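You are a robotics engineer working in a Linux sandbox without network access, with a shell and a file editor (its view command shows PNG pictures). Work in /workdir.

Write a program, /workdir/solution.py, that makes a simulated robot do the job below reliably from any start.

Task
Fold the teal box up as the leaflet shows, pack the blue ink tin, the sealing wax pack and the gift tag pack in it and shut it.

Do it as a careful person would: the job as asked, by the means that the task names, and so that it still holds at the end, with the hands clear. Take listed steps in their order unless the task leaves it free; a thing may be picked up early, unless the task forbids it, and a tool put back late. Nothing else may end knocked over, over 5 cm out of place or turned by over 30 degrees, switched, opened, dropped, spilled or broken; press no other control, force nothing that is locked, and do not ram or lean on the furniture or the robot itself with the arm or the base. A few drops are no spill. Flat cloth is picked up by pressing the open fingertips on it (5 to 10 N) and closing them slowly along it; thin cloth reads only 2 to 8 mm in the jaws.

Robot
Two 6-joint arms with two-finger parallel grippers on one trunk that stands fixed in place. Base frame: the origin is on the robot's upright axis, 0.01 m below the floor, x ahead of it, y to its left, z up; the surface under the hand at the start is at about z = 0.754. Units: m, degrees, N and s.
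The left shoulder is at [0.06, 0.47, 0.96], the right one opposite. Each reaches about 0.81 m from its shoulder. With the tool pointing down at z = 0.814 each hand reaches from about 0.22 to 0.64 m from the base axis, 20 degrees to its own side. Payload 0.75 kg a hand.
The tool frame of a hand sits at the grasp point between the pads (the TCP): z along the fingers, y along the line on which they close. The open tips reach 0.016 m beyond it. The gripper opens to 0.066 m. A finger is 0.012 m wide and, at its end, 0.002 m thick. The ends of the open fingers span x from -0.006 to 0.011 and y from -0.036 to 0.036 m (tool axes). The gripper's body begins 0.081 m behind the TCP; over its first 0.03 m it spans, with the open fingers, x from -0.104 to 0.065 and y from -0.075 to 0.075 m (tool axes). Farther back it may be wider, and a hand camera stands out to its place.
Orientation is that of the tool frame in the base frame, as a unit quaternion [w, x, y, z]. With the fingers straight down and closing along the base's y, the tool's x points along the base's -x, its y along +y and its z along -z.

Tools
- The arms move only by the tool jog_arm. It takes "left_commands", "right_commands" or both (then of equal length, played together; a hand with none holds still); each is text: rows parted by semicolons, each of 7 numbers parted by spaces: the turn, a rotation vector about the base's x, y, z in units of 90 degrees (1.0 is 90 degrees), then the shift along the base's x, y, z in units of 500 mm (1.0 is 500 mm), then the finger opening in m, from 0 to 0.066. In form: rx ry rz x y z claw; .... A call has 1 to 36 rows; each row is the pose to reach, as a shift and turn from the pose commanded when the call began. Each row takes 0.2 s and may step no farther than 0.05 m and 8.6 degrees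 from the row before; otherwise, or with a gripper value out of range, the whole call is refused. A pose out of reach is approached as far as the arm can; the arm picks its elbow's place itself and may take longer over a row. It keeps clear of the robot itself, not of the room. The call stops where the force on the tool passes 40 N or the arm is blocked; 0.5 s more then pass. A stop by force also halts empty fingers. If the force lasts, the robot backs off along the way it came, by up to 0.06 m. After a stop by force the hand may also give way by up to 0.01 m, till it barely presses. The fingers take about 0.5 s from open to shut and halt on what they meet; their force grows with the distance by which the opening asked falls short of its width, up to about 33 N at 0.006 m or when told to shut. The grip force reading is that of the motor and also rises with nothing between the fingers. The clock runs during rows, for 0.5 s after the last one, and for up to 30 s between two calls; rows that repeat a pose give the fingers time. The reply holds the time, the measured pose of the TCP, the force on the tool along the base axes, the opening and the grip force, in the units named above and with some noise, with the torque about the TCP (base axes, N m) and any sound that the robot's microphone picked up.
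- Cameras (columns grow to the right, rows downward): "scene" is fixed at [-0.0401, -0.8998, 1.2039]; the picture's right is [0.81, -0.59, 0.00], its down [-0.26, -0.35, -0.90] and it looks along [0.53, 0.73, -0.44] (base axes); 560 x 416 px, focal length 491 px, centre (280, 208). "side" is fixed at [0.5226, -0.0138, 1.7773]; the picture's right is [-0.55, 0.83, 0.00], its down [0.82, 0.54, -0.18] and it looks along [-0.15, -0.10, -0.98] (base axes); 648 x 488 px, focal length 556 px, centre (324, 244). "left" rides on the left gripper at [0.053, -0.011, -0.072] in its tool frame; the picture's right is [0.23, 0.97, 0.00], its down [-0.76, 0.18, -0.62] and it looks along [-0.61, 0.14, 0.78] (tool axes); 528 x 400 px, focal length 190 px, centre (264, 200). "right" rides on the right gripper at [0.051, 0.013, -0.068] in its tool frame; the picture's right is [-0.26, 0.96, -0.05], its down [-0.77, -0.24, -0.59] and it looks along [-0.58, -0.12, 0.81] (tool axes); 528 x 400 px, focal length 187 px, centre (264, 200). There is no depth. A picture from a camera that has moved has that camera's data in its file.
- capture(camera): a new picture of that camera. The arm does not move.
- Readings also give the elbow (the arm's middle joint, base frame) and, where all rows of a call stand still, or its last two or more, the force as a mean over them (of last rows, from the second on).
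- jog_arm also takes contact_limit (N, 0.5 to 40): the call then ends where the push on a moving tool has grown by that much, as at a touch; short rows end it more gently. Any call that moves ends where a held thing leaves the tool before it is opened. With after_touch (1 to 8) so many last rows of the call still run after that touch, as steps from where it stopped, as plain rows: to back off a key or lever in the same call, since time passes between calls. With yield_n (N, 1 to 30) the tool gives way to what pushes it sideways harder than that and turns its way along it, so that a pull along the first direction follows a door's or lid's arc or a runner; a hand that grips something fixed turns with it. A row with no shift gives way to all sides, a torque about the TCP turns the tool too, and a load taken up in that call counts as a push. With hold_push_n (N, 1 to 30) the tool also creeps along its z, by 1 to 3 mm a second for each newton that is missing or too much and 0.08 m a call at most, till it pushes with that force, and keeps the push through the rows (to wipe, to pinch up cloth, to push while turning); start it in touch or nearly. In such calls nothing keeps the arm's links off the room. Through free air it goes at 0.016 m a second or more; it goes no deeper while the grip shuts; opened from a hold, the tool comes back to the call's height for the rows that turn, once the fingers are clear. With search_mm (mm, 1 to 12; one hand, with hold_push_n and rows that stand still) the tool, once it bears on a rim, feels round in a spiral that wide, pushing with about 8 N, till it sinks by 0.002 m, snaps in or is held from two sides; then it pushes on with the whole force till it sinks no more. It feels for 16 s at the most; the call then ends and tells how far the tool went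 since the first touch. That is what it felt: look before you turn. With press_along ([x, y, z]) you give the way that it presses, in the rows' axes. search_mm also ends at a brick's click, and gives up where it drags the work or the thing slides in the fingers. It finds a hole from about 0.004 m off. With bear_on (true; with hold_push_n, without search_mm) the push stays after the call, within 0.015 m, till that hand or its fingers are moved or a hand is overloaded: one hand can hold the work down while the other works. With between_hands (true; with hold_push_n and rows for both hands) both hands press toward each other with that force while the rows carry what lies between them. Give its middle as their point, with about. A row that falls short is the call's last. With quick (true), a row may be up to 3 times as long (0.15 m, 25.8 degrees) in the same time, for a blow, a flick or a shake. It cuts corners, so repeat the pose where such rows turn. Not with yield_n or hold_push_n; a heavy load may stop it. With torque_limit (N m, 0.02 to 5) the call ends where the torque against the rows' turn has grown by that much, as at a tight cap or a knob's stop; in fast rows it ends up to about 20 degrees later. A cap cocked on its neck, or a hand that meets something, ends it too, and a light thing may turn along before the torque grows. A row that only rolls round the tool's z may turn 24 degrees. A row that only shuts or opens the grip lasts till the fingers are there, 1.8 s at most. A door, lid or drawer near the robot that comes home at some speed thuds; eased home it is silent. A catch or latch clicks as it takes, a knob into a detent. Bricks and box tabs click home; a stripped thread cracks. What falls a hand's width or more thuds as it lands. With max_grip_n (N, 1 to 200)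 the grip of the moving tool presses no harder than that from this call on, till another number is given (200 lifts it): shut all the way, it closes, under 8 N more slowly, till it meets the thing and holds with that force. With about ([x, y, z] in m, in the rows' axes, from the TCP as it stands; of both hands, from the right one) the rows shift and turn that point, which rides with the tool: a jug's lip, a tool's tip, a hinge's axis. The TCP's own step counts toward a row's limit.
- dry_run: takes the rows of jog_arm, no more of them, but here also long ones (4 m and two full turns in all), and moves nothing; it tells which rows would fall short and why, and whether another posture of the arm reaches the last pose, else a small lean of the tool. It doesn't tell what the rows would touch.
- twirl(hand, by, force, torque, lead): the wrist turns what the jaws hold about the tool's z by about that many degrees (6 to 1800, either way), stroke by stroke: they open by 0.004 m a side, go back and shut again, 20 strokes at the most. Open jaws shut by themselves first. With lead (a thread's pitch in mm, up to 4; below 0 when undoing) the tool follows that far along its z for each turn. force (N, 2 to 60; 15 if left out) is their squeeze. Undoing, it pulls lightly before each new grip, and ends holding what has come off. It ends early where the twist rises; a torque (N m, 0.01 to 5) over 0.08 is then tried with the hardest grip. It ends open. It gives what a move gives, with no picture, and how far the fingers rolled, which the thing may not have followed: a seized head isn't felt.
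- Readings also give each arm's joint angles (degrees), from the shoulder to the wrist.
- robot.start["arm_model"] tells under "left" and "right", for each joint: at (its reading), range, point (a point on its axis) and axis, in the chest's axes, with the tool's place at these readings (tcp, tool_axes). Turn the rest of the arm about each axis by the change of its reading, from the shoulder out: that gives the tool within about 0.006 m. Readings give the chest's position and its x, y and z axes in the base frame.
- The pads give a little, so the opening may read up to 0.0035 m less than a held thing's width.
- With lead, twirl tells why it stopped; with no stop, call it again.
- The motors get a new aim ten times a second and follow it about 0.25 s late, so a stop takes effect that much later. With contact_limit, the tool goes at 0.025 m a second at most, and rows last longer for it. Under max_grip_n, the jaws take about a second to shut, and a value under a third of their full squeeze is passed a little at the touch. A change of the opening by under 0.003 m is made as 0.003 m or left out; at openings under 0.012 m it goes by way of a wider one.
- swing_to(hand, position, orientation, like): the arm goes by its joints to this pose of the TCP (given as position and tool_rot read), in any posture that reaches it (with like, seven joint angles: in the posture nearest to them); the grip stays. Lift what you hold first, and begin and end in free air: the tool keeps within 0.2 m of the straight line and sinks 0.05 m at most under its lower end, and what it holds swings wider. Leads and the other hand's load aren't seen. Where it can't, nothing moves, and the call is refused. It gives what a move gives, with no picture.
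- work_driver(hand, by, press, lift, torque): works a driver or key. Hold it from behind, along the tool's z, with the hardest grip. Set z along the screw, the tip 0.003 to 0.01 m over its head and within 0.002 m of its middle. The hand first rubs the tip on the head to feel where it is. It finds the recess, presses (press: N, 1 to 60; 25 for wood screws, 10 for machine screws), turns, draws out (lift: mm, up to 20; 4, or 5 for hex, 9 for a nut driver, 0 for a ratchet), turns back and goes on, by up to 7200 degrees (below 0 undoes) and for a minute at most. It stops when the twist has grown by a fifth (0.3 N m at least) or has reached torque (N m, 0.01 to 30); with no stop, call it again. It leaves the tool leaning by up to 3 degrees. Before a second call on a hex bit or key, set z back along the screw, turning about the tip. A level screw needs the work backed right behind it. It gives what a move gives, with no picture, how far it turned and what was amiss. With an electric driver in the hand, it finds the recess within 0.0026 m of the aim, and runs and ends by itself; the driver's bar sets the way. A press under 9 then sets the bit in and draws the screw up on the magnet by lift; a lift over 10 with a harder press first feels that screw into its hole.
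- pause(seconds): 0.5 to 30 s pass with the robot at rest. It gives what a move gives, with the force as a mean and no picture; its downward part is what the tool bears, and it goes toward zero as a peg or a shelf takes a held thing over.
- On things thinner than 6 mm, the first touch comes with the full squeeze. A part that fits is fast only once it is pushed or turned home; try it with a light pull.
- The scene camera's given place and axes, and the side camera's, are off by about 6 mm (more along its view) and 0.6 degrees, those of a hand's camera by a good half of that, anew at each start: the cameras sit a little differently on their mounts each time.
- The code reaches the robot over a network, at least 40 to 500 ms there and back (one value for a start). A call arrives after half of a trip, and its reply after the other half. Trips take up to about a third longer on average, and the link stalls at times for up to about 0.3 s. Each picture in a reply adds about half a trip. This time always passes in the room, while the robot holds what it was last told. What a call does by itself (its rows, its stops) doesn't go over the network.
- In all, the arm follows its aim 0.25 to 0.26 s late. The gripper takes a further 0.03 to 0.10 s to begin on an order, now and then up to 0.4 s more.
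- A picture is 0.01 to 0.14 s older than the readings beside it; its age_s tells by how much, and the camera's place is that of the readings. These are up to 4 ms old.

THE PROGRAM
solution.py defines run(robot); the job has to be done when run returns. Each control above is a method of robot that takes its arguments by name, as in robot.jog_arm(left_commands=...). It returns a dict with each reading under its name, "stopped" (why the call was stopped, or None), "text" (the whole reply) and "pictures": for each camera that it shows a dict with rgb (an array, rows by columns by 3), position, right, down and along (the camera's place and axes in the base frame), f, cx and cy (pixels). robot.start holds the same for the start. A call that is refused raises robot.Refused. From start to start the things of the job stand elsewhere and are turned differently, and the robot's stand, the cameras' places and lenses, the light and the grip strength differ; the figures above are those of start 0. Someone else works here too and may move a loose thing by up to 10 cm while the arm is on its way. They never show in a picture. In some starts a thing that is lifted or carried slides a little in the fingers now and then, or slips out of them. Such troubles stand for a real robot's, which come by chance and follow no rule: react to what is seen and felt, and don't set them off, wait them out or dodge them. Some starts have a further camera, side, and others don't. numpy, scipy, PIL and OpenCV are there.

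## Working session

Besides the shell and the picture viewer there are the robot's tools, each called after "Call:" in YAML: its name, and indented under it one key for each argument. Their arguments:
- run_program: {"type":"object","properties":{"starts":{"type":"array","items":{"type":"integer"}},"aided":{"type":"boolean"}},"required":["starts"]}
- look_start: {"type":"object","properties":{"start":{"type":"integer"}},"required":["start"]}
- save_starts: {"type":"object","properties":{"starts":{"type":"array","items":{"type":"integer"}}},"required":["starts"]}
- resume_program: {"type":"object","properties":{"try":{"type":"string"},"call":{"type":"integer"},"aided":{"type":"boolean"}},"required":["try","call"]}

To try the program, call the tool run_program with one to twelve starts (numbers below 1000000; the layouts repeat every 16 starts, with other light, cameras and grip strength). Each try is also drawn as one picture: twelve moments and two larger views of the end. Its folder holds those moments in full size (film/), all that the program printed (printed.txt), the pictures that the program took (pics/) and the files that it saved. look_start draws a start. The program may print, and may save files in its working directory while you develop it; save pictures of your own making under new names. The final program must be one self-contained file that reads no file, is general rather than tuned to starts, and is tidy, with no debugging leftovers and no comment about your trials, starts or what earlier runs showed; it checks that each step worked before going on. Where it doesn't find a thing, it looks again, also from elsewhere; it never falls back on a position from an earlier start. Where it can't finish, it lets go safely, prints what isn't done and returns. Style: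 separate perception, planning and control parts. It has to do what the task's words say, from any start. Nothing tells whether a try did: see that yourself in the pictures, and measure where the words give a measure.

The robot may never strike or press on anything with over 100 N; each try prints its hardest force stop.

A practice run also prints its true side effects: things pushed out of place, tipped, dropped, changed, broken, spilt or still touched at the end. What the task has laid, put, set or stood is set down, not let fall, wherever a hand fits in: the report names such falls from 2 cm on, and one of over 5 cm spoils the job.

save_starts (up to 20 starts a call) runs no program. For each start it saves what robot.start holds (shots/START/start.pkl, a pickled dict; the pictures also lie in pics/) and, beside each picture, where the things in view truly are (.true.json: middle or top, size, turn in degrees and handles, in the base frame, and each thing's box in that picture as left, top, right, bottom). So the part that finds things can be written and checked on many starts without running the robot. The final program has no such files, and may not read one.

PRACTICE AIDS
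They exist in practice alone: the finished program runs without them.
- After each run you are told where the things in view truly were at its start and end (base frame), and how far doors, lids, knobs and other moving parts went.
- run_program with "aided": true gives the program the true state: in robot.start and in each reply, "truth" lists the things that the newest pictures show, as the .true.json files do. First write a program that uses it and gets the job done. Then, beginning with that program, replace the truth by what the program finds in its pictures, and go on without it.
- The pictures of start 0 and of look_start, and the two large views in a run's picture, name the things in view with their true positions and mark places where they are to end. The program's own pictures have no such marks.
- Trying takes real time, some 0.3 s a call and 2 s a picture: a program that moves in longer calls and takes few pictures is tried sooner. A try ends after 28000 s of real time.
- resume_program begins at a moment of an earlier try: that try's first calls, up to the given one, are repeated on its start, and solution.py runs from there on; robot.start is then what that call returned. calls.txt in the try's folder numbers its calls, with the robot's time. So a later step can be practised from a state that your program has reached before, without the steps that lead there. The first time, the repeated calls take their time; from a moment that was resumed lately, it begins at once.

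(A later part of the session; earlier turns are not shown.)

```bash
cd /workdir && ls && cat exp/a.py && cat exp/b.py && cat exp/dev.py && cat mk && wc src/*.py
```

```text
__pycache__
ang.py
cap.py
corner.py
drift.py
ed.py
exp
final
fq.py
jq.py
last
leaf.py
lf2.py
lib.py
lk
locks.py
mk
mont.py
moved.py
near.py
old
ov.py
pics
pj.py
pj2.py
py
retrack.py
runs
seg
shots
show.py
solution.py
src
start0
strokes
sum
tk2.py
tk3.py
tk4.py
tmp
VERBOSE={'pack','shut','lock','back wall'}; SNAP={'lock','shut'}
VERBOSE={'shut'}; SNAP={'shut'}
_thread=Hands.thread; cnt=[0]
def thread(self,arm,marks,nudge):
    cnt[0]+=1
    if cnt[0]==1: raise Stopped('test')
    _thread(self,arm,[m.moved(shift(-nudge*(3 if cnt[0]==2 else 0))) for m in marks],nudge)
Hands.thread=thread


# ---- development harness (not part of the final program)
import pickle, os, time, glob, traceback
np.set_printoptions(precision=1,suppress=True,linewidth=200)
import builtins
def print(*a,**k):
    with open('log.txt','a') as f: builtins.print(*a,file=f,**k)
class Rec:
    def __init__(self, robot):
        self._r=robot; self.start=robot.start; self.Refused=robot.Refused; self.n=self.bad=0; self.truth={}
        self._f=open('log.pkl','wb'); self._dump('start',{},robot.start); self.last=robot.start
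    def _dump(self,name,kw,r):
        self.now={t['name'].replace('teal box ','').replace('left','far').replace('right','near').replace('lid wing','wing'):t for t in r.get('truth') or []}; self.truth.update(self.now)
        q=dict(r); q['pictures']={k:{a:b for a,b in v.items() if a!='rgb' or name=='start'} for k,v in r.get('pictures',{}).items()}
        pickle.dump((self.n,name,kw,q,None),self._f); self._f.flush()
    def note(self,kind,data): pickle.dump((self.n,kind,{},{},data),self._f); self._f.flush()
    def __getattr__(self,name):
        f=getattr(self._r,name)
        def g(**kw):
            self.n+=1
            try: r=f(**kw)
            except self.Refused as e: print(self.n,'REFUSED',name,str(e)[:200]); raise
            self._dump(name,kw,r); self.last=r; self.bad+='out of reach' in r['text']
            if self.bad==6: self.bad+=1; raise RuntimeError('too many out of reach')
            for l in r['text'].split('\n'):
                if any(k in l for k in ('stopped','out of reach','heard')): print('   !',self.n,l.replace('approached as far as the arm can','').split(';')[0].split('(the readings')[0][:150],flush=True)
            return r
        return g
REF={'teal box':('centre',0,0),'back wall':('pivot',0,-81.6),'front wall':('pivot',0,81.6),'far side':('pivot',94,0),'near side':('pivot',-94,0),'inside':('top',0,-1.8)}
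def short(n): return ''.join(w[0] for w in n.split()).upper() if ' ' in n and 'wing' not in n else n[0]+'wing' if 'wing' in n else n
def true_frame(T,z):
    if T.get('teal box',{}).get('tilt',0)>12 or J.box.on_back:
        R2={'back wall':(0,-81.6),'lid':(0,-135.2),'lid flap':(0,-288.2)}
        pts=[(complex(*r)/1000,complex(*T[n]['pivot'][:2])) for n,r in R2.items() if n in T]+[(-.2117j,complex(*T[n]['centre'][:2])) for n in ['lid'] if n in T]
        if len(pts)<2: return None
        a,b=np.array(pts).T; ang=np.angle(np.sum((b-b.mean())*np.conj(a-a.mean()))); o=b.mean()-a.mean()*np.exp(1j*ang); return pose(rot(EZ*ang),[o.real,o.imag,z])
    pts=[(complex(*r[1:])/1000,complex(*T[n][r[0]][:2])) for n,r in REF.items() if n in T]
    if len(pts)<2: return None
    a,b=np.array(pts).T
    ang=np.angle(np.sum((b-b.mean())*np.conj(a-a.mean()))+(0.004*np.exp(1j*np.radians(T['teal box']['yaw']+180)) if 'teal box' in T else 0)); o=b.mean()-a.mean()*np.exp(1j*ang)
    return pose(rot(EZ*ang),[o.real,o.imag,z])
_track=track; _choose=choose; J=None; VERBOSE=set(); SNAP=set(); STOP_AFTER=None
def track(views,box,unsure,**kw):
    new,met=_track(views,box,unsure,**kw); r=J.robot; r.note('track',(len(views),box.frame,box.angles,unsure,new.frame,new.angles,met,box.on_back,new.on_back))
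    B=true_frame(r.now,box.frame[2,3]); d=inverse(box.frame)@new.frame; s=('  %d met' if len(views)>1 else '  %d glimpse')%r.n+' %.2f moved %.0f %.0f %.0f'%(met,*(d[:2,3]*1000),bearing(d[:2,0]))
    if B is not None: e=inverse(B)@new.frame; s+=' err %.0f %.0f %.1f'%(*(e[:2,3]*1000),bearing(e[:2,0]))
    for n,a in new.angles.items():
        t=r.truth.get(n,{}).get('now',np.nan)
        if n in unsure[0] or (abs(a-t)>7 and n in r.now): s+=' %s %.0f/%.0f'%(short(n),a,t)
    print(s+' BACK'*new.on_back,flush=True); return new,met
_calibrate=calibrate
def calibrate(*a):
    box,met=_calibrate(*a); print('survey met',(met*100).astype(int)); return box,met
_measure=measure_pack
def measure_pack(views,rough,**kw):
    new,met=_measure(views,rough,**kw); r=J.robot; r.note('measure',(len(views),rough.name,rough.frame,rough.size,new.frame,new.size,met)); d=inverse(rough.frame)@new.frame; t=r.now.get(rough.name)
    s='  %d pack met %.2f moved %.0f %.0f %.0f size %s'%(r.n,met,*(d[:2,3]*1000),bearing(d[:2,0]),(new.size*1000).round())
    if t: s+=' err %s %.0f'%((-apply(inverse(new.frame),np.array(t['centre']))*1000+new.size[2]*500*EZ).round(),(bearing(new.frame[:2,0])-t.get('yaw',0)+90)%180-90)+(' tilt %s'%t['tilt'] if t.get('tilt') else '')
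    d=inverse(J.box.frame@PACKS[rough.name].slot)@new.frame
    if np.abs(d[:3,3]).max()<.03: s+=' slot %.0f %.0f %.0f'%(*(d[:2,3]*1000),(bearing(d[:2,0])+90)%180-90)
    print(s,flush=True); return new,met
def choose(plans,room,options=STAY):
    p,m,l=_choose(plans,room,options); F=m@J.box.frame
    print(' [%s%d %.0f%s]'%(p.arm.name[0],plans.index(p),l*1000,'' if np.allclose(m,np.eye(4)) else ' -> %.0f %.0f %.0f'%(*(F[:2,3]*1000),bearing(F[:2,0]))),end=''); return p,m,l
_run=Hands.run; shown={}
def say(label,arm=None):
    r=J.robot; s=''
    for n,t in r.now.items():
        if 'now' in t and abs(shown.get(n,0)-t['now'])>1.2: shown[n]=t['now']; s+=' %s=%.0f'%(short(n),t['now'])
    B=true_frame(r.now,J.box.frame[2,3])
    if B is not None: d=inverse(J.box.frame)@B; s+=' | box %.0f %.0f %.0f'%(*(d[:2,3]*1000),bearing(d[:2,0]))+(' tilt %s'%r.now['teal box']['tilt'] if r.now.get('teal box',{}).get('tilt') else '')
    if arm: R=J.box.frame[:3,:3].T; s+=' | %s e %.0f %.0f %.0f w%.0f g%.0f F %.0f %.0f %.0f'%(arm.name[0],*(R@(arm.tip-arm.goal.tip)[:3,3]*1000),arm.opening*1000,r.last.get(arm.name+'_grasp_force',0),*(R@arm.force))
    print('    ',r.n,label,s,flush=True)
def _vrun(self,move):
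    _run(self,move)
    if any(v in J.label for v in SNAP): J.robot.capture(camera='scene')
    if any(v in J.label for v in VERBOSE): say('',move.arm)
Hands.run=_vrun
def plain(o,skip): return {k:((v.tip,v.width,v.press) if isinstance(v,Mark) else v) for k,v in o.__dict__.items() if k not in skip}
def key(r): return '%.1f_%.3f'%(r['t'],r['left_position'][0]+r['right_position'][1])
def checkpoint(k):
    r=J.hands.take(J.robot.pause(seconds=0.5))
    pickle.dump(dict(k=k,n=J.robot.n,arms=[plain(a,('kin',)) for a in J.hands.arms],eyes=[plain(e,('arm',)) for e in J.eyes.values()],box=(J.box.frame,J.box.angles,J.box.on_back),room={**J.room.__dict__,'first_seen':{n:(p.frame,p.size) for n,p in J.room.first_seen.items()}},
        packs={n:p and (p.frame,p.size) for n,p in J.packs.items()}),open('state_%s.pkl'%key(r),'wb')); print('MARK call',J.robot.n,'t',r['t'],flush=True)
def run(robot):
    global J
    robot=Rec(robot); k=0
    if robot.start.get('t',0)>0:
        st=pickle.load(open(sorted(glob.glob('/workdir/runs/*/state_%s.pkl'%key(robot.start)))[-1],'rb')); k=st['k']; robot.n=st['n']
        z=pickle.load(open('/workdir/shots/0/start.pkl','rb')); robot.start={'arm_model':z['arm_model'],**robot.start,'pictures':z['pictures']}
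        J=Job(robot)
        for a,d,e in zip(J.hands.arms,st['arms'],st['eyes']): a.__dict__.update(d); a.goal=Mark(*a.goal); J.eyes[a].__dict__.update(e)
        J.box=Box(*st['box']); J.room=Room.__new__(Room); J.room.__dict__.update(st['room']); J.packs={n:p and Pack(n,*p) for n,p in st['packs'].items()}
        J.room.first_seen={n:Pack(n,*p) for n,p in st['room']['first_seen'].items()}; J.room.note([p for p in J.packs.values() if p])
    else: J=Job(robot)
    try:
        for k,(J.label,step) in list(enumerate(J.steps()))[k:]:
            print('==',J.label,end=': '); step()
            if k==0: print('z %.4f'%J.room.z,[(n[:4],p and (p.frame[:2,3]*1000).round()) for n,p in J.packs.items()])
            checkpoint(k+1)
            if STOP_AFTER and STOP_AFTER in J.label: break
    except Exception as e: print('\nFAILED',traceback.format_exc()[-700:] if not isinstance(e,Unfinished) else e)
    J.let_go(); builtins.print(J.label,'|',open('log.txt').read()[-120:])
#!/bin/bash
cd /workdir; cat src/*.py exp/dev.py exp/$1.py > solution.py; python3 -m py_compile solution.py
  172   832  6253 src/a_geometry.py
  187  1049  8564 src/b_blank.py
   49   261  2139 src/b_hand.py
  270  1274 11117 src/c_control.py
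  426  2219 19551 src/d_perception.py
  189  1214  9685 src/e_plan.py
  378  2556 20516 src/f_strokes.py
   56   312  2743 src/g_packing.py
  346  1569 16001 src/h_job.py
 2073 11286 96569 total
```

```bash
cd /workdir && cat src/h_job.py src/f_strokes.py
```

```text
# ======================================================================================
# The job
# ======================================================================================

class Bench:
    """Ties perception, planning and control together: knows where things are, and gets about."""

    def __init__(self, robot):
        self.robot, self.hands = robot, Hands(robot)
        self.eyes = {arm: Eye(arm, robot.start["pictures"][arm.name]) for arm in self.hands.arms}
        self.box, self.room, self.packs = None, None, {}
        self.packed = []         # the packs in the box, in its frame
        self.way_back = []       # the script that returns a held pack to where it lay
        self.doubted = False     # whether the last script was called off for another look

    def tops(self):
        """The height of whatever a travelling hand has to pass over."""
        tops = np.where(Grid.points(0)[..., 0] < TRUNK[0], TRUNK[1], 0)
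        return np.max([tops, self.room.tops(), Grid.tops(self.box)], 0) if self.room else tops

    def travel(self, arm, mark=None):
        mark = mark or Mark(pose(DOWN, (0.3, 0.4 * arm.side, 1.0)))
        if gap(arm.goal.tip, mark.tip) > (1e-4, 0):
            self.hands.follow(arm, route(arm, mark, self.tops()), FAST)
            if gap(arm.tip, mark.tip)[0] > 0.005:
                self.hands.set_command(arm, arm.command)

    def play(self, *moves):
        for move in moves:
            if isinstance(move, Travel):
                self.travel(move.arm, *move.marks)
            else:
                self.hands.run(move)

    def perform(self, plan):
        """Play a script if a last look shows the box in its place; tell whether it ran through."""
        try:
            self.play(Travel(self.hands.other(plan.arm)), plan.script[0])
            self.doubted = not self.doubted and not self.glimpse(self.picture(plan.arm))
            if not self.doubted:
                self.play(*plan.script[1:])
                return True
        except Stopped:
            self.let_go()
        return False

    def let_go(self):
        """Put back what is held, open both hands, draw them out of the work and park them."""
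        with suppress(Stopped):
            if any(arm.load for arm in self.hands.arms):
                self.play(*self.way_back)
        arms = sorted(self.hands.arms, key=lambda arm: -arm.tip[2, 3])
        for arm in arms:
            with suppress(Stopped):
                here, arm.load = Mark(arm.tip, min(arm.opening + 0.012, OPEN)), None
                if arm.tip[2, 3] < 0.99:
                    back = within_reach(arm, here.raised(0.04).tip @ shift(-0.03 * EZ))
                    self.hands.follow(arm, [here, Mark(back, here.width)], WORK)
        for arm in arms:
            with suppress(Stopped):
                self.travel(arm)

    def contents(self):
        return [pack.moved(self.box.frame @ pack.frame) for pack in self.packed]

    def picture(self, arm):
        picture = self.robot.capture(camera=arm.name)["pictures"][arm.name]
        return self.eyes[arm].view(picture, self.contents())

    def pictures(self, arm, marks):
        views = []
        for mark in marks:
            with suppress(Stopped):
                self.travel(self.hands.other(arm))
                self.travel(arm, mark)
            views.append(self.picture(arm))
        return views

    def close_ups(self, arms, frame, height, spread):
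        tops = cv2.dilate(Grid.tops(self.box), disc(2))
        return self.pictures(*viewpoints(arms, self.room, tops, frame, height, spread))

    def overview(self):
        """Pictures of the whole working area from high above."""
        return [view for arm in self.hands.arms for view in self.pictures(arm, [
            Mark(within_reach(arm, pose(turn(EZ, 60 * arm.side) @ DOWN, (x, y * arm.side, 1.03))))
            for x, y in ((0.33, 0.08), (0.42, 0.2), (0.4, 0.36))])]

    def survey(self):
        """Find the blank, calibrate both arms on it, and map the table."""
        for arm in self.hands.arms:
            self.hands.settle(arm)
        for arm in sorted(self.hands.arms, key=lambda arm: -abs(arm.tip[1, 3])):
            self.travel(arm)
        flat = Box(shift(0.745 * EZ))
        rough = spot_box([View(picture) for picture in self.robot.start["pictures"].values()], flat)
        for _ in range(3):
            if rough:
                tour = [(arm, list(survey_poses(arm, rough.frame))) for arm in self.hands.arms]
                tour.append((tour[0][0], tour[0][1][:1]))     # shows that the blank has lain still
                views = [view for leg in tour for view in self.pictures(*leg)]
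                self.box, met = calibrate(list(self.eyes.values()), views, rough)
                if np.median(met) > 0.45 and min(met[0], met[-1]) > 0.3:
                    break
            rough = spot_box(self.overview(), flat)
        else:
            raise Unfinished("the flat box was not found")
        self.room = Room(views, self.box)
        for name in PACKS:
            self.note(name, spot_pack(views, name, self.room))

    def note(self, name, pack):
        self.packs[name] = pack
        self.room.note([each for each in self.packs.values() if each])

    def find(self, name):
        """Look closely where the pack was last seen; if it isn't there, look around."""
        for _ in range(5):
            last, rough = self.packs[name], None
            if last:
                views = self.close_ups(self.hands.arms, last.frame, 0.2, 0.04)
                rough = spot_pack(views, name, self.room)
            if rough and gap(rough.frame, last.frame)[0] < 0.03:
                pack, met = measure_pack(views, rough)
                if met > 0.5:
                    self.note(name, pack)
                    return pack
            self.note(name, rough or spot_pack(self.overview(), name, self.room))
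        raise Unfinished(f"the {name} was not found")

    def look(self, arms, frame, guesses=({},), height=0.2):
        """See where the box is now, from over a place on it; guesses as for track."""
        local = inverse(self.box.frame) @ frame
        for attempt, needed in enumerate((0.56, 0.47, 0.36)):
            if attempt == 2:
                self.box = track(self.overview(), self.box, guesses, anywhere=True)[0]
            views = self.close_ups(arms, self.box.frame @ local, height + 0.04 * attempt, 0.08)
            seen, met = track(views, self.box, guesses)
            if met > needed:
                self.box = seen
                return
        raise Unfinished("the box can't be made out")

    def glimpse(self, view):
        """The box as one close picture shows it, or None if it isn't about where it was."""
        seen, met = track([view], self.box, [{}])
        below = view.on_level(view.centre[None], self.room.z)
        moved = np.linalg.norm(apply(seen.frame @ inverse(self.box.frame), below) - below)
        return seen if met > 0.25 and moved < 0.012 and seen.on_back == self.box.on_back else None

    def look_at(self, arm, name, low, high):
        self.look([arm], self.box.crease(name), sweep(name, low, high))

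    def look_at_lid(self, *states):
        """Each state holds angles of the back wall, lid and flap. The hand avoids the first."""
        guesses = [dict(zip(BACK, angles)) for angles in states]
        self.box = self.box.folded(guesses[0])
        self.look([self.hands.right], self.box.frame @ shift(-0.06 * EY), guesses, 0.35)

    def look_over(self, arm):
        if self.box.ajar < 120:
            self.look_at_lid(list(map(self.box.angles.get, BACK)))
        else:
            self.look([arm], self.box.frame @ shift(-0.2 * self.box.on_back * EY))

    def arrange(self, plans):
        """The best plan for a step; plans(box, hands) lists them. Slides the box where needed."""
        for _ in range(3):
            plan, move, room = choose(list(plans(self.box, self.hands)), self.room,
                                      displacements(self.box, self.room))
            if np.allclose(move, np.eye(4)):
                break
            slide = choose(list(slides(self.box, self.hands, move)), self.room)[0]
            if self.perform(slide):
                self.box = self.box.moved(move @ self.box.frame)
            self.look_over(plan.arm)
        else:
            plan, _, room = choose(list(plans(self.box, self.hands)), self.room)
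        if room < -0.015:
            raise Unfinished("the hands have no room for it")
        return plan


class Job(Bench):
    """The steps. Each is repeated until the cameras show that it has worked."""

    def steps(self):
        ears = [f"{side} {end} ear" for end in ("back", "front") for side in SIDES]
        return [("find the box", self.survey),
                ("fold the sides up", self.fold_sides),
                *[(f"fold the {ear} in", partial(self.fold_ear, ear)) for ear in ears],
                ("start the front wall", self.start_front),
                ("lock the front wall", self.lock_front),
                ("fold the back wall", partial(self.roll, on_back=True)),
                ("fold the lid's wings", self.fold_wings),
                ("fold the lid's flap", partial(self.fold, "lid flap", 42, 98)),
                ("stand the box on its floor", partial(self.roll, on_back=False)),
                *[(f"pack the {name}", partial(self.pack, name)) for name in PACKS],
                ("shut the lid", self.shut)]

    def until(self, name, goal, tries):
        """Counts the attempts at a crease until it rests at that angle."""
        for attempt in range(tries):
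            if self.box.angles[name] >= goal:
                return
            yield attempt
        if self.box.angles[name] < goal - 6:
            raise Unfinished(f"the {name} doesn't stay folded")

    def fold(self, name, goal, last):
        farther = 0
        for _ in self.until(name, goal, 16):
            before = self.box.angles[name]
            farther = min(farther + 3 * (before > 78), 9)
            plan = self.arrange(partial(folds, name=name, last=last + farther))
            if self.box.can_roll and not self.box.on_back:     # the lid has to lie on the table
                self.roll(on_back=True)
                continue
            self.perform(plan)
            self.box = self.box.folded({name: min(before + 28, goal + 5)})
            self.look_at(plan.arm, name, before - 6, min(before + 48, goal + 18))

    def fold_sides(self):
        def ease(name):
            return choose(list(folds(self.box, self.hands, name, 150)), self.room)[2]
        for name in sorted((side + " side" for side in SIDES), key=ease, reverse=True):
            self.fold(name, 84, 150)

    def fold_wings(self):
        for side in SIDES:
            self.fold(side + " wing", 88, 161)

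    def fold_ear(self, name):
        def look(arms, most):
            corner = self.box.frame @ shift(PANELS[name].crease[:3, 3] * (0.6, 0.8, 0))
            self.look(arms, corner @ pose(turn(EZ, 90)), sweep(name, -30, most))

        look(self.hands.arms, 30)
        for _ in self.until(name, 76, 6):
            plan = self.arrange(partial(ear_twists, name=name))
            self.perform(plan)
            look([plan.arm], 108)

    def start_front(self):
        for _ in self.until("front wall", 18, 6):
            self.perform(self.arrange(rocks))
            self.look_at(self.hands.left, "front wall", -3, 42)

    def lock_front(self):
        locked = {name: 90 for name in self.box.angles
                  if name.endswith(("side", "ear")) or name in FRONT}
        sprung = [dict(zip(FRONT, (wall, *roll))) for wall in range(24, 70, 5)
                  for roll in ((50, 60), (33, 70), (45, 30), (40, 0), (20, 0), (0, 0))]
        stood = 0
        for _ in range(7):
            plan, self.hands.clicked = self.arrange(front_rolls), stood and self.hands.clicked
            self.perform(plan)
            self.look(self.hands.arms, self.box.crease("front wall") @ pose(turn(EZ, 60)),
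                      sprung + [locked])
            if self.box.angles["front wall"] >= 80:
                self.box, stood = self.box.folded(locked), stood + 1
                if self.hands.clicked or stood == 3:
                    return
        raise Unfinished("the front wall's tabs don't click home")

    def roll(self, on_back):
        for _ in range(6):
            if self.box.on_back == on_back and self.box.angles["back wall"] > 30:
                return
            self.perform(self.arrange(partial(rolls, on_back=on_back)))
            self.box = self.box.lying(on_back)
            self.look_at_lid(*product(range(48, -1, -4), [0], [self.box.angles["lid flap"]]))
        raise Unfinished("the box can't be rolled over its back crease")

    def pack(self, name):
        for _ in range(6):
            self.roll(on_back=False)
            pack = self.find(name)
            if in_place(self.box, pack):
                self.packed.append(pack.moved(inverse(self.box.frame) @ pack.frame))
                self.note(name, None)
                return
            plan = self.arrange(partial(packings, room=self.room, pack=pack))
            try:
                self.pick(plan, pack)
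                self.place(plan)
            except Stopped as trouble:
                if isinstance(trouble, Slipped):
                    self.note(name, pack.moved(level_pose(*plan.arm.tip[:2, 3], self.room.z, 0)))
                self.let_go()
                self.look_over(self.hands.right)
        raise Unfinished(f"the {name} doesn't lie in its place")

    def pick(self, plan, pack):
        arm = plan.arm
        self.play(Travel(self.hands.other(arm)), Travel(arm, plan.grasp(pack)[0]))
        seen, met = measure_pack([self.picture(arm)], pack, size_known=True)
        if met < 0.25 or gap(seen.frame, pack.frame)[0] > 0.01:
            raise Stopped("the pack has been moved")
        over, around = plan.grasp(seen)
        self.play(Move(arm, over.toward(around, 0.5).opened(around.width), around))
        arm.load = pack.moved(inverse(around.tip) @ seen.frame)
        self.way_back = setting_down(arm, over, around)
        self.play(Move(arm, around.opened(0), around.opened(0), speed=FAST, hold=0.5))
        if abs(arm.opening - pack.size[1]) > 0.008:
            arm.load = None
            raise Stopped("the fingers have missed the pack")
        self.play(Move(arm, over.toward(around, 0.4).opened(0)))

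    def place(self, plan):
        """Over the box, see where it is and how the pack sits in the fingers; then set it down."""
        arm = plan.arm
        self.play(plan.script[0])
        view, held = self.picture(arm), arm.load.moved(arm.tip @ arm.load.frame)
        seen, met = measure_pack([view], held, size_known=True)
        box = self.glimpse(view.eye.prepare(view, [seen, *self.contents()]))
        self.doubted = not self.doubted and not box
        if self.doubted:
            raise Stopped("the box has been moved")
< truncated lines 322-465 >
... / 5, squeeze=9) for t, w in arc[2:]]
        back = [up[-1], self.mark(inset, arc[-1][0], arc[-1][1] + 6),
                self.mark(inset, arc[-1][0] - 20, 66)]
        return [*self.enter(inset, tilt, min(66, span + 5)),
                Move(self.arm, self.mark(inset, tilt, span, squeeze=8),
                     self.mark(inset, tilt + 4, span, 26, squeeze=8), speed=(0.004, 0.55), grip=6),
                Move(self.arm, self.mark(inset, tilt + 6, span, 26, squeeze=12),
                     speed=SLOW, grip=14),
                Move(self.arm, *up, speed=(0.01, 4), grip=14), self.leave(inset, back)]

    def by_edge(self, last):
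        inset = min(24, 63 - self.span(0))
        path = [self.mark(inset, *pair) for pair in self.carry_edge(inset, last)]
        return [*self.enter(inset, 0, min(66, self.span(inset) + 6)),
                Move(self.arm, *path, speed=BRISK), self.leave(inset, path[:3:-1])]

    def by_face(self, last):
        inset = min(self.depth - 4, 68 - self.span(0))
        path = [self.mark(inset, *pair)
                for pair in ((15, min(66, inset + 24)), *self.carry_face(inset, last))]
        return [*self.enter(inset, 0, 66), Move(self.arm, *path, speed=BRISK, hold=10),
                self.leave(inset, path[::-1])]

    def enter(self, inset, tilt, width):
        top = self.depth * np.sin(np.radians(min(self.angle, 90))) + 12
        first = min(inset, width - self.span(0) - 4)
        return [Travel(self.arm, self.mark(first, tilt, width, 0, top)),
                Move(self.arm, self.mark(first, tilt, width, 0, max(top - 20, 4)),
                     self.mark((first + inset) / 2, tilt, width, 0, 2),
                     self.mark(inset, tilt, width, 0), self.mark(inset, tilt, width))]

    def leave(self, inset, back):
        """The hand eases off before it opens, or the inner finger would dig into the card."""
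        upright = self.mark(inset, 0, 66, 0)
        return Move(self.arm, *[mark.pressed(5) for mark in (back[0], *back)], upright,
                    upright.raised(0.008), self.mark(15, 0, 66, 0, self.depth + 12), speed=BRISK)


def folds(box, hands, name, last):
    places = (0, 25, -25, 52, -52) if name.endswith("side") else (0, 22, -22)
    for arm, along, flipped in product(hands.arms, places, (0, 1)):
        fold = Fold(box.lying(on_back=True), name, arm, along, flipped)
        yield Plan(fold.stroke(last), 1e-4 * abs(along))


def ear_twists(box, hands, name):
    """One hand pins the blank; the other takes an ear by its faces and turns it far in."""
    side, end, _ = name.split()
    s, (e, last, hold) = SIDES[side], {"front": (1, 142, 15), "back": (-1, 155, 8)}[end]
    wall, first = side + " side", box.angles[name]
    places = {angle: on_panel(box.folded({name: angle, wall: 86}), name, 124 * s, 114 * e)
              for angle in np.linspace(first, last, 19)}
    for arm, yaw in product(hands.arms, (90, -90)):
        around = stance(box, on_panel(box, name, 124 * s, 114 * e), yaw + s * e * first, width=30)
        grip = Hold(arm, around.raised(0.045), around, around.opened(0))
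        arc = {angle: stance(box, place, yaw + s * e * angle) for angle, place in places.items()}
        back = [mark for angle, mark in arc.items() if angle > 88][::-1]
        free = back[-1].opened(0.025)
        helper = hands.other(arm)
        for x, pin_yaw, lean in product((0, -50 * s), (90, -90), (30, 42)):
            held = pin(box, helper, x, 172 * helper.side, pin_yaw, lean * helper.side)
            yield Plan([grip.approach, *held.begin, grip.take,
                        Move(arm, *arc.values(), speed=(0.01, 9), hold=hold),
                        Move(arm, *back, free, free.raised(0.045), speed=(0.012, 9)), *held.end],
                       4e-5 * abs(x) + 1e-4 * lean)


def rocks(box, hands):
    """The front panels are pinned and the rest is tipped up, which breaks the crease between."""
    hinge = box.frame @ shift(PANELS["front wall"].crease[:3, 3])
    for side, yaw, x, pin_yaw, lean in product(SIDES, (90, -90), (0, 30), (90, -90), (28, 42)):
        grip = wall_grip(box, hands.right, side, -25, yaw)
        held = pin(box, hands.left, -x * SIDES[side], 112, pin_yaw, lean, press=18)
        axes, place = grip.mark.tip[:3, :3], apply(inverse(hinge), grip.mark.tip[:3, 3])
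        arc = [Mark(pose(turn(hinge[:3, 0], -angle / 2) @ axes,
                         apply(hinge, turn(EX, -angle) @ place)), 0)
               for angle in np.linspace(0, 54, 7)]
        yield Plan([grip.approach, *held.begin, grip.take, Move(hands.right, *arc, hold=6),
                    Move(hands.right, *arc[:2:-1]), *held.end, Move(hands.right, *arc[2::-1]),
                    grip.release], 0.006 * (side == "far") + 1e-4 * (x + lean))


class FrontRoll:
    """The left hand raises the front wall, rolls its upper panels over and holds them together.

    The right hand pins the floor at first; then it bears on the wall's top to drive the tabs home.
    """

    HINGE = PANELS["front wall"].crease[1:3, 3] / MM
    LEAN = 43

    def __init__(self, box, hands, sideways):
        self.box, self.hands, self.sideways = box, hands, sideways
        self.creased = box.angles["wall top"] + box.angles["inner wall"] > 20

    def spot(self, wall, roll, along):
        """(y, z) on the inner wall's outer face, given the front wall's angle and the roll."""
        return (self.HINGE + polar(PANELS["front wall"].depth, wall)
                + polar(PANELS["wall top"].depth, wall + min(roll, 80))
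                + polar(along, wall + roll) + polar(CARD / 2, wall + roll - 90))

    def middle(self, place, lean, width):
        return stance(self.box, (-50, *place), 0, lean, width,
                      sideways=self.sideways * max(1 - lean / self.LEAN, 0))

    def inner_tip(self, place, lean, width):
        return self.middle(place + polar(width / 2, -lean), lean, width)

    def outer_tip(self, wall, lean, off=0):
        """The open hand, with the outer fingertip on the front wall's outer face."""
        place = self.HINGE + polar(38, wall) + polar(CARD / 2 + off, wall - 90)
        return self.middle(place - polar(33, -lean), lean, 66)

    def astride(self, wall, roll):
        """The inner fingertip near the inner wall's edge, the outer one outside the front wall."""
        inner, outward = self.spot(wall, roll, 42), polar(1, wall - 90)
        lean = np.clip(135 - 0.55 * (wall + roll), 4, self.LEAN)
        loose = max(0, 95 - roll)
        if self.creased and roll > 55:      # only the outer finger can raise the wall then
            lean, loose = min(lean, 78 - 0.7 * wall), 0
        across = ((self.HINGE - inner) @ outward + CARD / 2) / (polar(1, -lean) @ outward)
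        return self.inner_tip(inner, lean, min(66, across + loose))

    def rolled(self, roll):
        wall = np.interp(roll, (0, 50, 95, 128, 152), (94, 93, 87, 86, 88))
        return self.astride(wall, roll).pressed(4 * np.sin(np.radians(roll)))

    def lift(self, wall, roll):
        """The way in, till the front wall nearly stands."""
        if self.creased:
            leans = np.interp((wall, 94), (52, 94), (55, 30))
            around = self.outer_tip(wall, leans[0], 12)
            return [Mark(around.tip @ shift(-0.03 * EZ)).raised(0.025), around,
                    *starmap(self.outer_tip, np.linspace((wall, leans[0]), (94, leans[1]), 6)),
                    self.astride(94, roll - 12)]
        walls = np.linspace(min(wall, 60), 68, 6)
        under = [self.spot(angle, 0, 47) - polar(21, 68) + (2, 0) for angle in walls]
        return [*[self.inner_tip(under[0] + away, 35, 4) for away in ((35, 55), (15, 3))],
                *[self.inner_tip(place, min(self.LEAN, 35 + (angle - wall) / 2), 4)
                  for angle, place in zip(walls, under)],
                self.inner_tip(self.spot(72, 0, 39), self.LEAN, 66)]

    def script(self, top_lean, top_sideways):
        (left, right), angles = self.hands.arms, self.box.angles
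        roll = angles["wall top"] + angles["inner wall"]
        held = pin(self.box, right, 0, -25, -90, -28, 10, 22)
        first, *lift = self.lift(angles["front wall"], roll)
        bend = map(self.rolled, np.linspace(roll, max(roll + 10, 100), 11))
        wide, low = self.middle((66, CARD), 4, 34), self.middle((78.2, 7), 3, 0)
        back, ahead = self.middle((79, 6), -2, 0), self.middle((80.5, 9), 10, 0)
        prise = [Move(left, back.opened(0.01), back), Move(left, ahead, speed=SLOW, hold=2)]
        work_in = [Encore(left, low.opened(0.013), ahead.opened(0.013), ahead, ahead),
                   Encore(left, back, speed=SLOW, hold=1),
                   *[Encore(left, low.pressed(8), grip=grip, hold=2) for grip in (9, 5)]]
        ready, over, top = (stance(self.box, (66, y, z), -90, top_lean, sideways=top_sideways)
                            for y, z in ((0, 90), (76, 80), (76, 58)))
        return [Travel(left, first), *held.begin, Move(left, *lift), Move(left, *bend),
                *[Move(left, self.rolled(angle - 7), self.rolled(angle))
                  for angle in (114, 128, 141, 152) if angle > roll + 10],
                Move(left, wide, wide.pressed(12)), Move(left, wide.pressed(3)), *prise,
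                Move(left, ahead.opened(0.022), back.opened(0.022)), *prise, Move(left, low),
                held.release, Move(right, ready, over, speed=BRISK),
                Move(right, top, top.pressed(25)), Encore(right, top.pressed(29)),
                *[Move(left, low.pressed(8), grip=grip) for grip in (13, 9, 6)], *work_in * 2,
                Move(left, low.opened(0.025), speed=SLOW, hold=3),
                Move(right, top, over, ready, speed=BRISK),
                Move(left, low.opened(0.06), low.opened(0.06).raised(0.07), speed=BRISK)]


def front_rolls(box, hands):
    for left, back, right in product((0, -12, -24), (0, -18, -30), (8, 15, 22, 30)):
        yield Plan(FrontRoll(box, hands, left).script(back, right),
                   2e-4 * (right - left) - 7e-4 * back)


def rolls(box, hands, on_back):
    """The right hand takes the box by its front wall and rolls it about the back wall's crease.

    On the way onto its back it goes on till the back wall meets the ears, which folds that crease.
    """
    def mark(x, yaw, sideways, tilt, width=0, out=0, lead=0):
        """The wall has some play in the fingers, so they lead it when they bear on it."""
        tipped = box.lying(on_back=True).folded({"back wall": tilt})
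        return stance(box, on_panel(tipped, "front wall", x, 107 + out, 5), yaw, -tilt - lead,
                      width, lead / 2, sideways)

    for x, yaw, sideways in product((0, -50, 50), (0, 180), (0, -15, -30)):
        at, arm = partial(mark, x, yaw, sideways), hands.right
        grip = Hold(arm, at(box.tilt, 36, 50), at(box.tilt, 36), at(box.tilt))
        top, rest = (92, 44) if on_back else (box.tilt, 0)
        up = [at(tilt, lead=6) for tilt in np.linspace(box.tilt, top, 11)[1:]]
        down = [at(tilt) for tilt in np.linspace(top, rest, 6)[1:]]
        yield Plan([*grip.begin, *[Move(arm, *up, speed=BRISK, hold=12)] * on_back,
                    Move(arm, *down, at(rest, 36), at(rest, 36, 50))],
                   4e-5 * abs(x) - 1e-4 * sideways)


def backing(box, arm, *places):
    """Both fingertips side by side, pointing at the wall on this arm's side of the box."""
    return [stance(box, (0, y, z), -90, 45 * arm.side, 56) for y, z in places]


def lid_swings(box, right):
    """Ways for the right hand to push the lid over, each with its way on to behind the back wall.

    A lid with a crease is pushed low down, or it would fall on the ears before the wall stands.
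    """
    def on_flap(wall, lid, off=2):
        place = on_panel(box.folded({"back wall": wall, "lid": lid}), "lid flap", 0, -301, -off)
        return stance(box, place, -90, 0.3 * max(wall + lid - 90, 0) - 50, 56)

    def on_lid(yaw, wall, lid, off=0):
        place = on_panel(box.folded({"back wall": wall, "lid": lid}), "lid", 0, -185, -off)
        return stance(box, place - (0, *polar(30, 42)), yaw, -42, 60)

    wall, lid = box.angles["back wall"], box.angles["lid"]
    swing = [*np.linspace((wall, lid), (90, lid), 7), *np.linspace((91, lid), (91, 60), 7)]
    for push in [on_flap] if lid < 20 else [partial(on_lid, yaw) for yaw in (0, 180)]:
        over = [push(wall, lid, 45).raised(0.05), push(wall, lid, 30), *starmap(push, swing)]
        around = [push(91, 50), *backing(box, right, (-50, 135), (-115, 75), (-110, 42), (-83, 42))]
        yield over, around if push is on_flap else over[-1:]


def tucks(box, hands):
    """The right hand pushes the lid over, and the left one tucks its flap in; each backs the other.

    While the upper finger keeps the lid down, the lower one bends the flap and leads it in.
    """
    def on_flap(hand, slope, bend, radius, lean, width=50, away=0):
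        """The lower fingertip at that radius from the flap's crease; slope is the lid's."""
        raised = box.folded(dict(zip(BACK, (90, 90 - slope, bend))))
        lower = on_panel(raised, "lid flap", 0, -288.2 - radius, 0)[1:] + (away, 0)
        return hand((0, *(lower - polar(width / 2, -lean))), lean=lean, width=width)

    (left, right), back = hands.arms, -box.frame[:3, 1]
    before = Hold(left, *backing(box, left, (150, 85), (105, 44), (87, 44)))
    for (over, behind), yaw, sideways in product(lid_swings(box, right), (0, 180), (0, -15)):
        hand = partial(stance, box, yaw=yaw, sideways=sideways)
        lower, flush = partial(on_flap, hand), hand((0, 51, 56), width=55)
        bend = starmap(lower, np.linspace((27, 58, 30, 7), (23, 104, 30, 17), 6))
        clear = behind[-1].moved(shift(0.04 * back))
        yield Plan([Travel(right, over[0]), *before.begin, Move(right, *over[1:], speed=BRISK),
                    before.release, Travel(left, lower(36, 45, 26, 60, 35, away=60)),
                    Move(left, *[lower(slope, 50, 26, 60, 35) for slope in (36, 31, 27)]),
                    Move(right, *behind, speed=BRISK),
                    Move(left, lower(27, 50, 26, 10), lower(27, 50, 26, 4, away=10)),
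                    Thread(left, *bend, lower(21, 104, 29, 18), lower(11.5, 102, 26, 23),
                           nudge=0.004 * back),
                    Move(left, flush, flush.pressed(6), hold=3),
                    Move(left, flush, flush.raised(0.05), speed=BRISK),
                    Move(right, clear, clear.raised(0.07), speed=BRISK), Travel(left)],
                   -6e-4 * sideways)


def lid_presses(box, hands):
    """One fingertip presses the lid down until the other one lands on the front wall."""
    for arm, yaw, sideways in product(hands.arms, (0, 180), (0, -20)):
        flush = stance(box, (0, 62, 56), yaw, 0, 31, sideways=sideways)
        yield Plan([Travel(arm, flush.raised(0.06)), Move(arm, flush, flush.pressed(9), hold=12),
                    Move(arm, flush, flush.raised(0.06))], 2e-4 * abs(sideways))
```

```bash
cd /workdir && sed -n 315,346p src/h_job.py; sed -n 1,120p src/f_strokes.py
```

```text
        self.play(plan.script[0])
        view, held = self.picture(arm), arm.load.moved(arm.tip @ arm.load.frame)
        seen, met = measure_pack([view], held, size_known=True)
        box = self.glimpse(view.eye.prepare(view, [seen, *self.contents()]))
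        self.doubted = not self.doubted and not box
        if self.doubted:
            raise Stopped("the box has been moved")
        self.box = box or self.box
        slid = (inverse(held.frame) @ seen.frame)[0, 3] * (met > 0.4)
        self.play(*plan.placing(self.box, slid, arm.opening))
        self.note(held.name, held.moved(self.box.frame @ PACKS[held.name].slot))

    def shut(self):
        for attempt in range(5):
            self.perform(self.arrange(lid_presses if self.box.ajar < 12 else tucks))
            self.look_at_lid((47, 33, 48), (42, 0, 45), *product([88], range(76, 94, 3), [90]),
                             *product((44, 52), range(24, 65, 8), (20, 45, 65)))
            if self.box.ajar < 2 + attempt:
                return
        raise Unfinished("the lid doesn't stay shut")


def run(robot):
    job = Job(robot)
    steps = job.steps()
    try:
        while steps:
            steps[0][1]()
            del steps[0]
    except (Unfinished, Stopped, robot.Refused) as trouble:
        print(f"Stopped: {trouble}. Not done: {'; '.join(name for name, _ in steps)}.")
    job.let_go()


# ======================================================================================
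# Planning: the strokes that fold the box (millimetres)
# ======================================================================================

SIDES = {"far": 1, "near": -1}


def stance(box, place, yaw, lean=0.0, width=0.0, press=0.0, sideways=0.0):
    """Fingertips at a place in the box frame. The hand leans to the front, and to the far side."""
    axes = turn(EX, -lean) @ turn(EY, sideways) @ turn(EZ, yaw) @ DOWN
    return Mark(box.frame @ pose(axes, vec(*place) * MM), width * MM, press)


def on_panel(box, name, x, y, z=CARD / 2):
    """Where a point of the flat blank now is, in the box frame."""
    return apply(inverse(box.frame) @ box.place[name], vec(x, y, z) * MM) / MM


class Hold:
    """A hand's way in to holding the card, and the same way out."""

    def __init__(self, arm, *marks):
        self.mark = marks[-1]
        self.approach, self.take = Travel(arm, marks[0]), Move(arm, *marks[1:], speed=BRISK)
        self.release = Move(arm, *marks[-2::-1], speed=BRISK)
        self.begin, self.end = [self.approach, self.take], [self.release, Travel(arm)]


def pin(box, arm, x, y, yaw, lean, width=50, press=20):
    """Both fingertips bear down on flat card."""
    down = stance(box, (x, y, CARD + 5 * abs(np.sin(np.radians(lean)))), yaw, lean, width)
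    return Hold(arm, down.raised(0.07), down.raised(0.004), down, down.pressed(press))


def wall_grip(box, arm, side, y, yaw, lean=0):
    """The fingers hold a side wall by its faces."""
    around = stance(box, on_panel(box, side + " side", 126 * SIDES[side], y), yaw, lean, 30)
    return Hold(arm, around.raised(0.045), around, around.opened(0))


def slides(box, hands, displacement):
    """Ways to move the box over the table: by a raised side wall, else under the fingertips."""
    moved, tops = box.moved(displacement @ box.frame), cv2.dilate(Grid.tops(box), disc(2))

    def carried(cost, hold, arm, *how):
        here, there = hold(box, arm, *how), hold(moved, arm, *how)
        way = [here.mark.toward(there.mark, k / 6) for k in range(1, 7)]
        return Plan([*here.begin, Move(arm, *way), there.release], cost, headroom(here.mark, tops))

    for arm, yaw, lean in product(hands.arms, (90, -90), (0, 30)):
        posture = yaw, lean * arm.side
        for side in SIDES:
            if box.angles[side + " side"] > 70:
                yield carried(1e-4 * lean, wall_grip, arm, side, -45 * box.on_back, *posture)
        if box.angles["front wall"] < 45:
            for x in (0, 35):
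                yield carried(0.022 + 1e-4 * (lean + x), pin, arm, x, -30, *posture, 66, 8)


class Fold:
    """One hand's strokes at a crease whose parent panel lies on the table.

    The inner fingertip pins the parent, `inset` from the crease. The hand tilts inward about it,
    and the outer finger carries the panel round. The card springs back by about half, so each
    stroke starts with the inner fingertip farther in and goes farther round.
    """

    PRESS = 20.0
    MAX_TILT = 48.0

    def __init__(self, box, name, arm, along, flipped):
        self.frame = box.crease(name) @ shift(along * MM * EY)
        self.depth, self.angle, self.arm = PANELS[name].depth, box.angles[name], arm
        self.roll = turn(EZ, 180 * flipped)

    def mark(self, inset, tilt, width, press=PRESS, lift=0.0, squeeze=0.0):
        axes = turn(EY, -tilt) @ turn(EZ, 90) @ DOWN
        height = CARD / 2 + lift + 2 * np.sin(np.radians(max(tilt, 0)))
        middle = vec(-inset, 0, height) - axes[:, 1] * width / 2
        return Mark(self.frame @ pose(axes @ self.roll, middle * MM), (width - squeeze) * MM, press)

    def outer_face(self, inset, angle, radius):
        """A point of the panel's outer face, as seen from the inner fingertip."""
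        return polar(radius, angle) + polar(CARD / 2, angle - 90) + vec(inset, -CARD / 2)

    def span(self, inset):
        return self.outer_face(inset, self.angle, self.depth)[0]

    def carry_edge(self, inset, last, tilt=0.0):
        """(tilt, width) pairs that keep the panel's edge on one spot of the outer finger."""
        spot = self.outer_face(inset, self.angle, self.depth) @ polar(1, tilt + 90)
        for angle in np.linspace(self.angle, last, int((last - self.angle) / 7) + 2):
            edge = self.outer_face(inset, angle, self.depth)
            tilt = bearing(edge) - np.degrees(np.arcsin(min(1, spot / np.linalg.norm(edge))))
            tilt = min(tilt, self.MAX_TILT)
            yield tilt, edge @ polar(1, tilt) - 0.09 * edge @ polar(1, tilt + 90)

    def carry_face(self, inset, last):
        """(tilt, width) pairs that keep the outer fingertip on one spot of the panel's face."""
        for angle in np.linspace(85, last, 8):
            spot = self.outer_face(inset, angle, min(0.63 * self.depth, 0.78 * inset)) - vec(0, 1)
            yield bearing(spot), np.linalg.norm(spot)

    def stroke(self, last):
        if self.angle < 20:
            return self.pinch()
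        if self.angle < 55:
            return self.by_edge(min(last, 120, self.angle + 75))
        return self.by_face(last)

    def pinch(self):
        """The flat panel is lifted by friction: its cut edge is squeezed while the hand tilts."""
        inset = min(14, 63 - self.depth)
        span = self.span(inset)
        tilt = -np.degrees(2.9 / span)
        arc = list(self.carry_edge(inset, self.angle + 52, tilt))
        up = [self.mark(inset, t, w - min(t / 8, 4), 25 - t / 5, squeeze=9) for t, w in arc[2:]]
        back = [up[-1], self.mark(inset, arc[-1][0], arc[-1][1] + 6),
```

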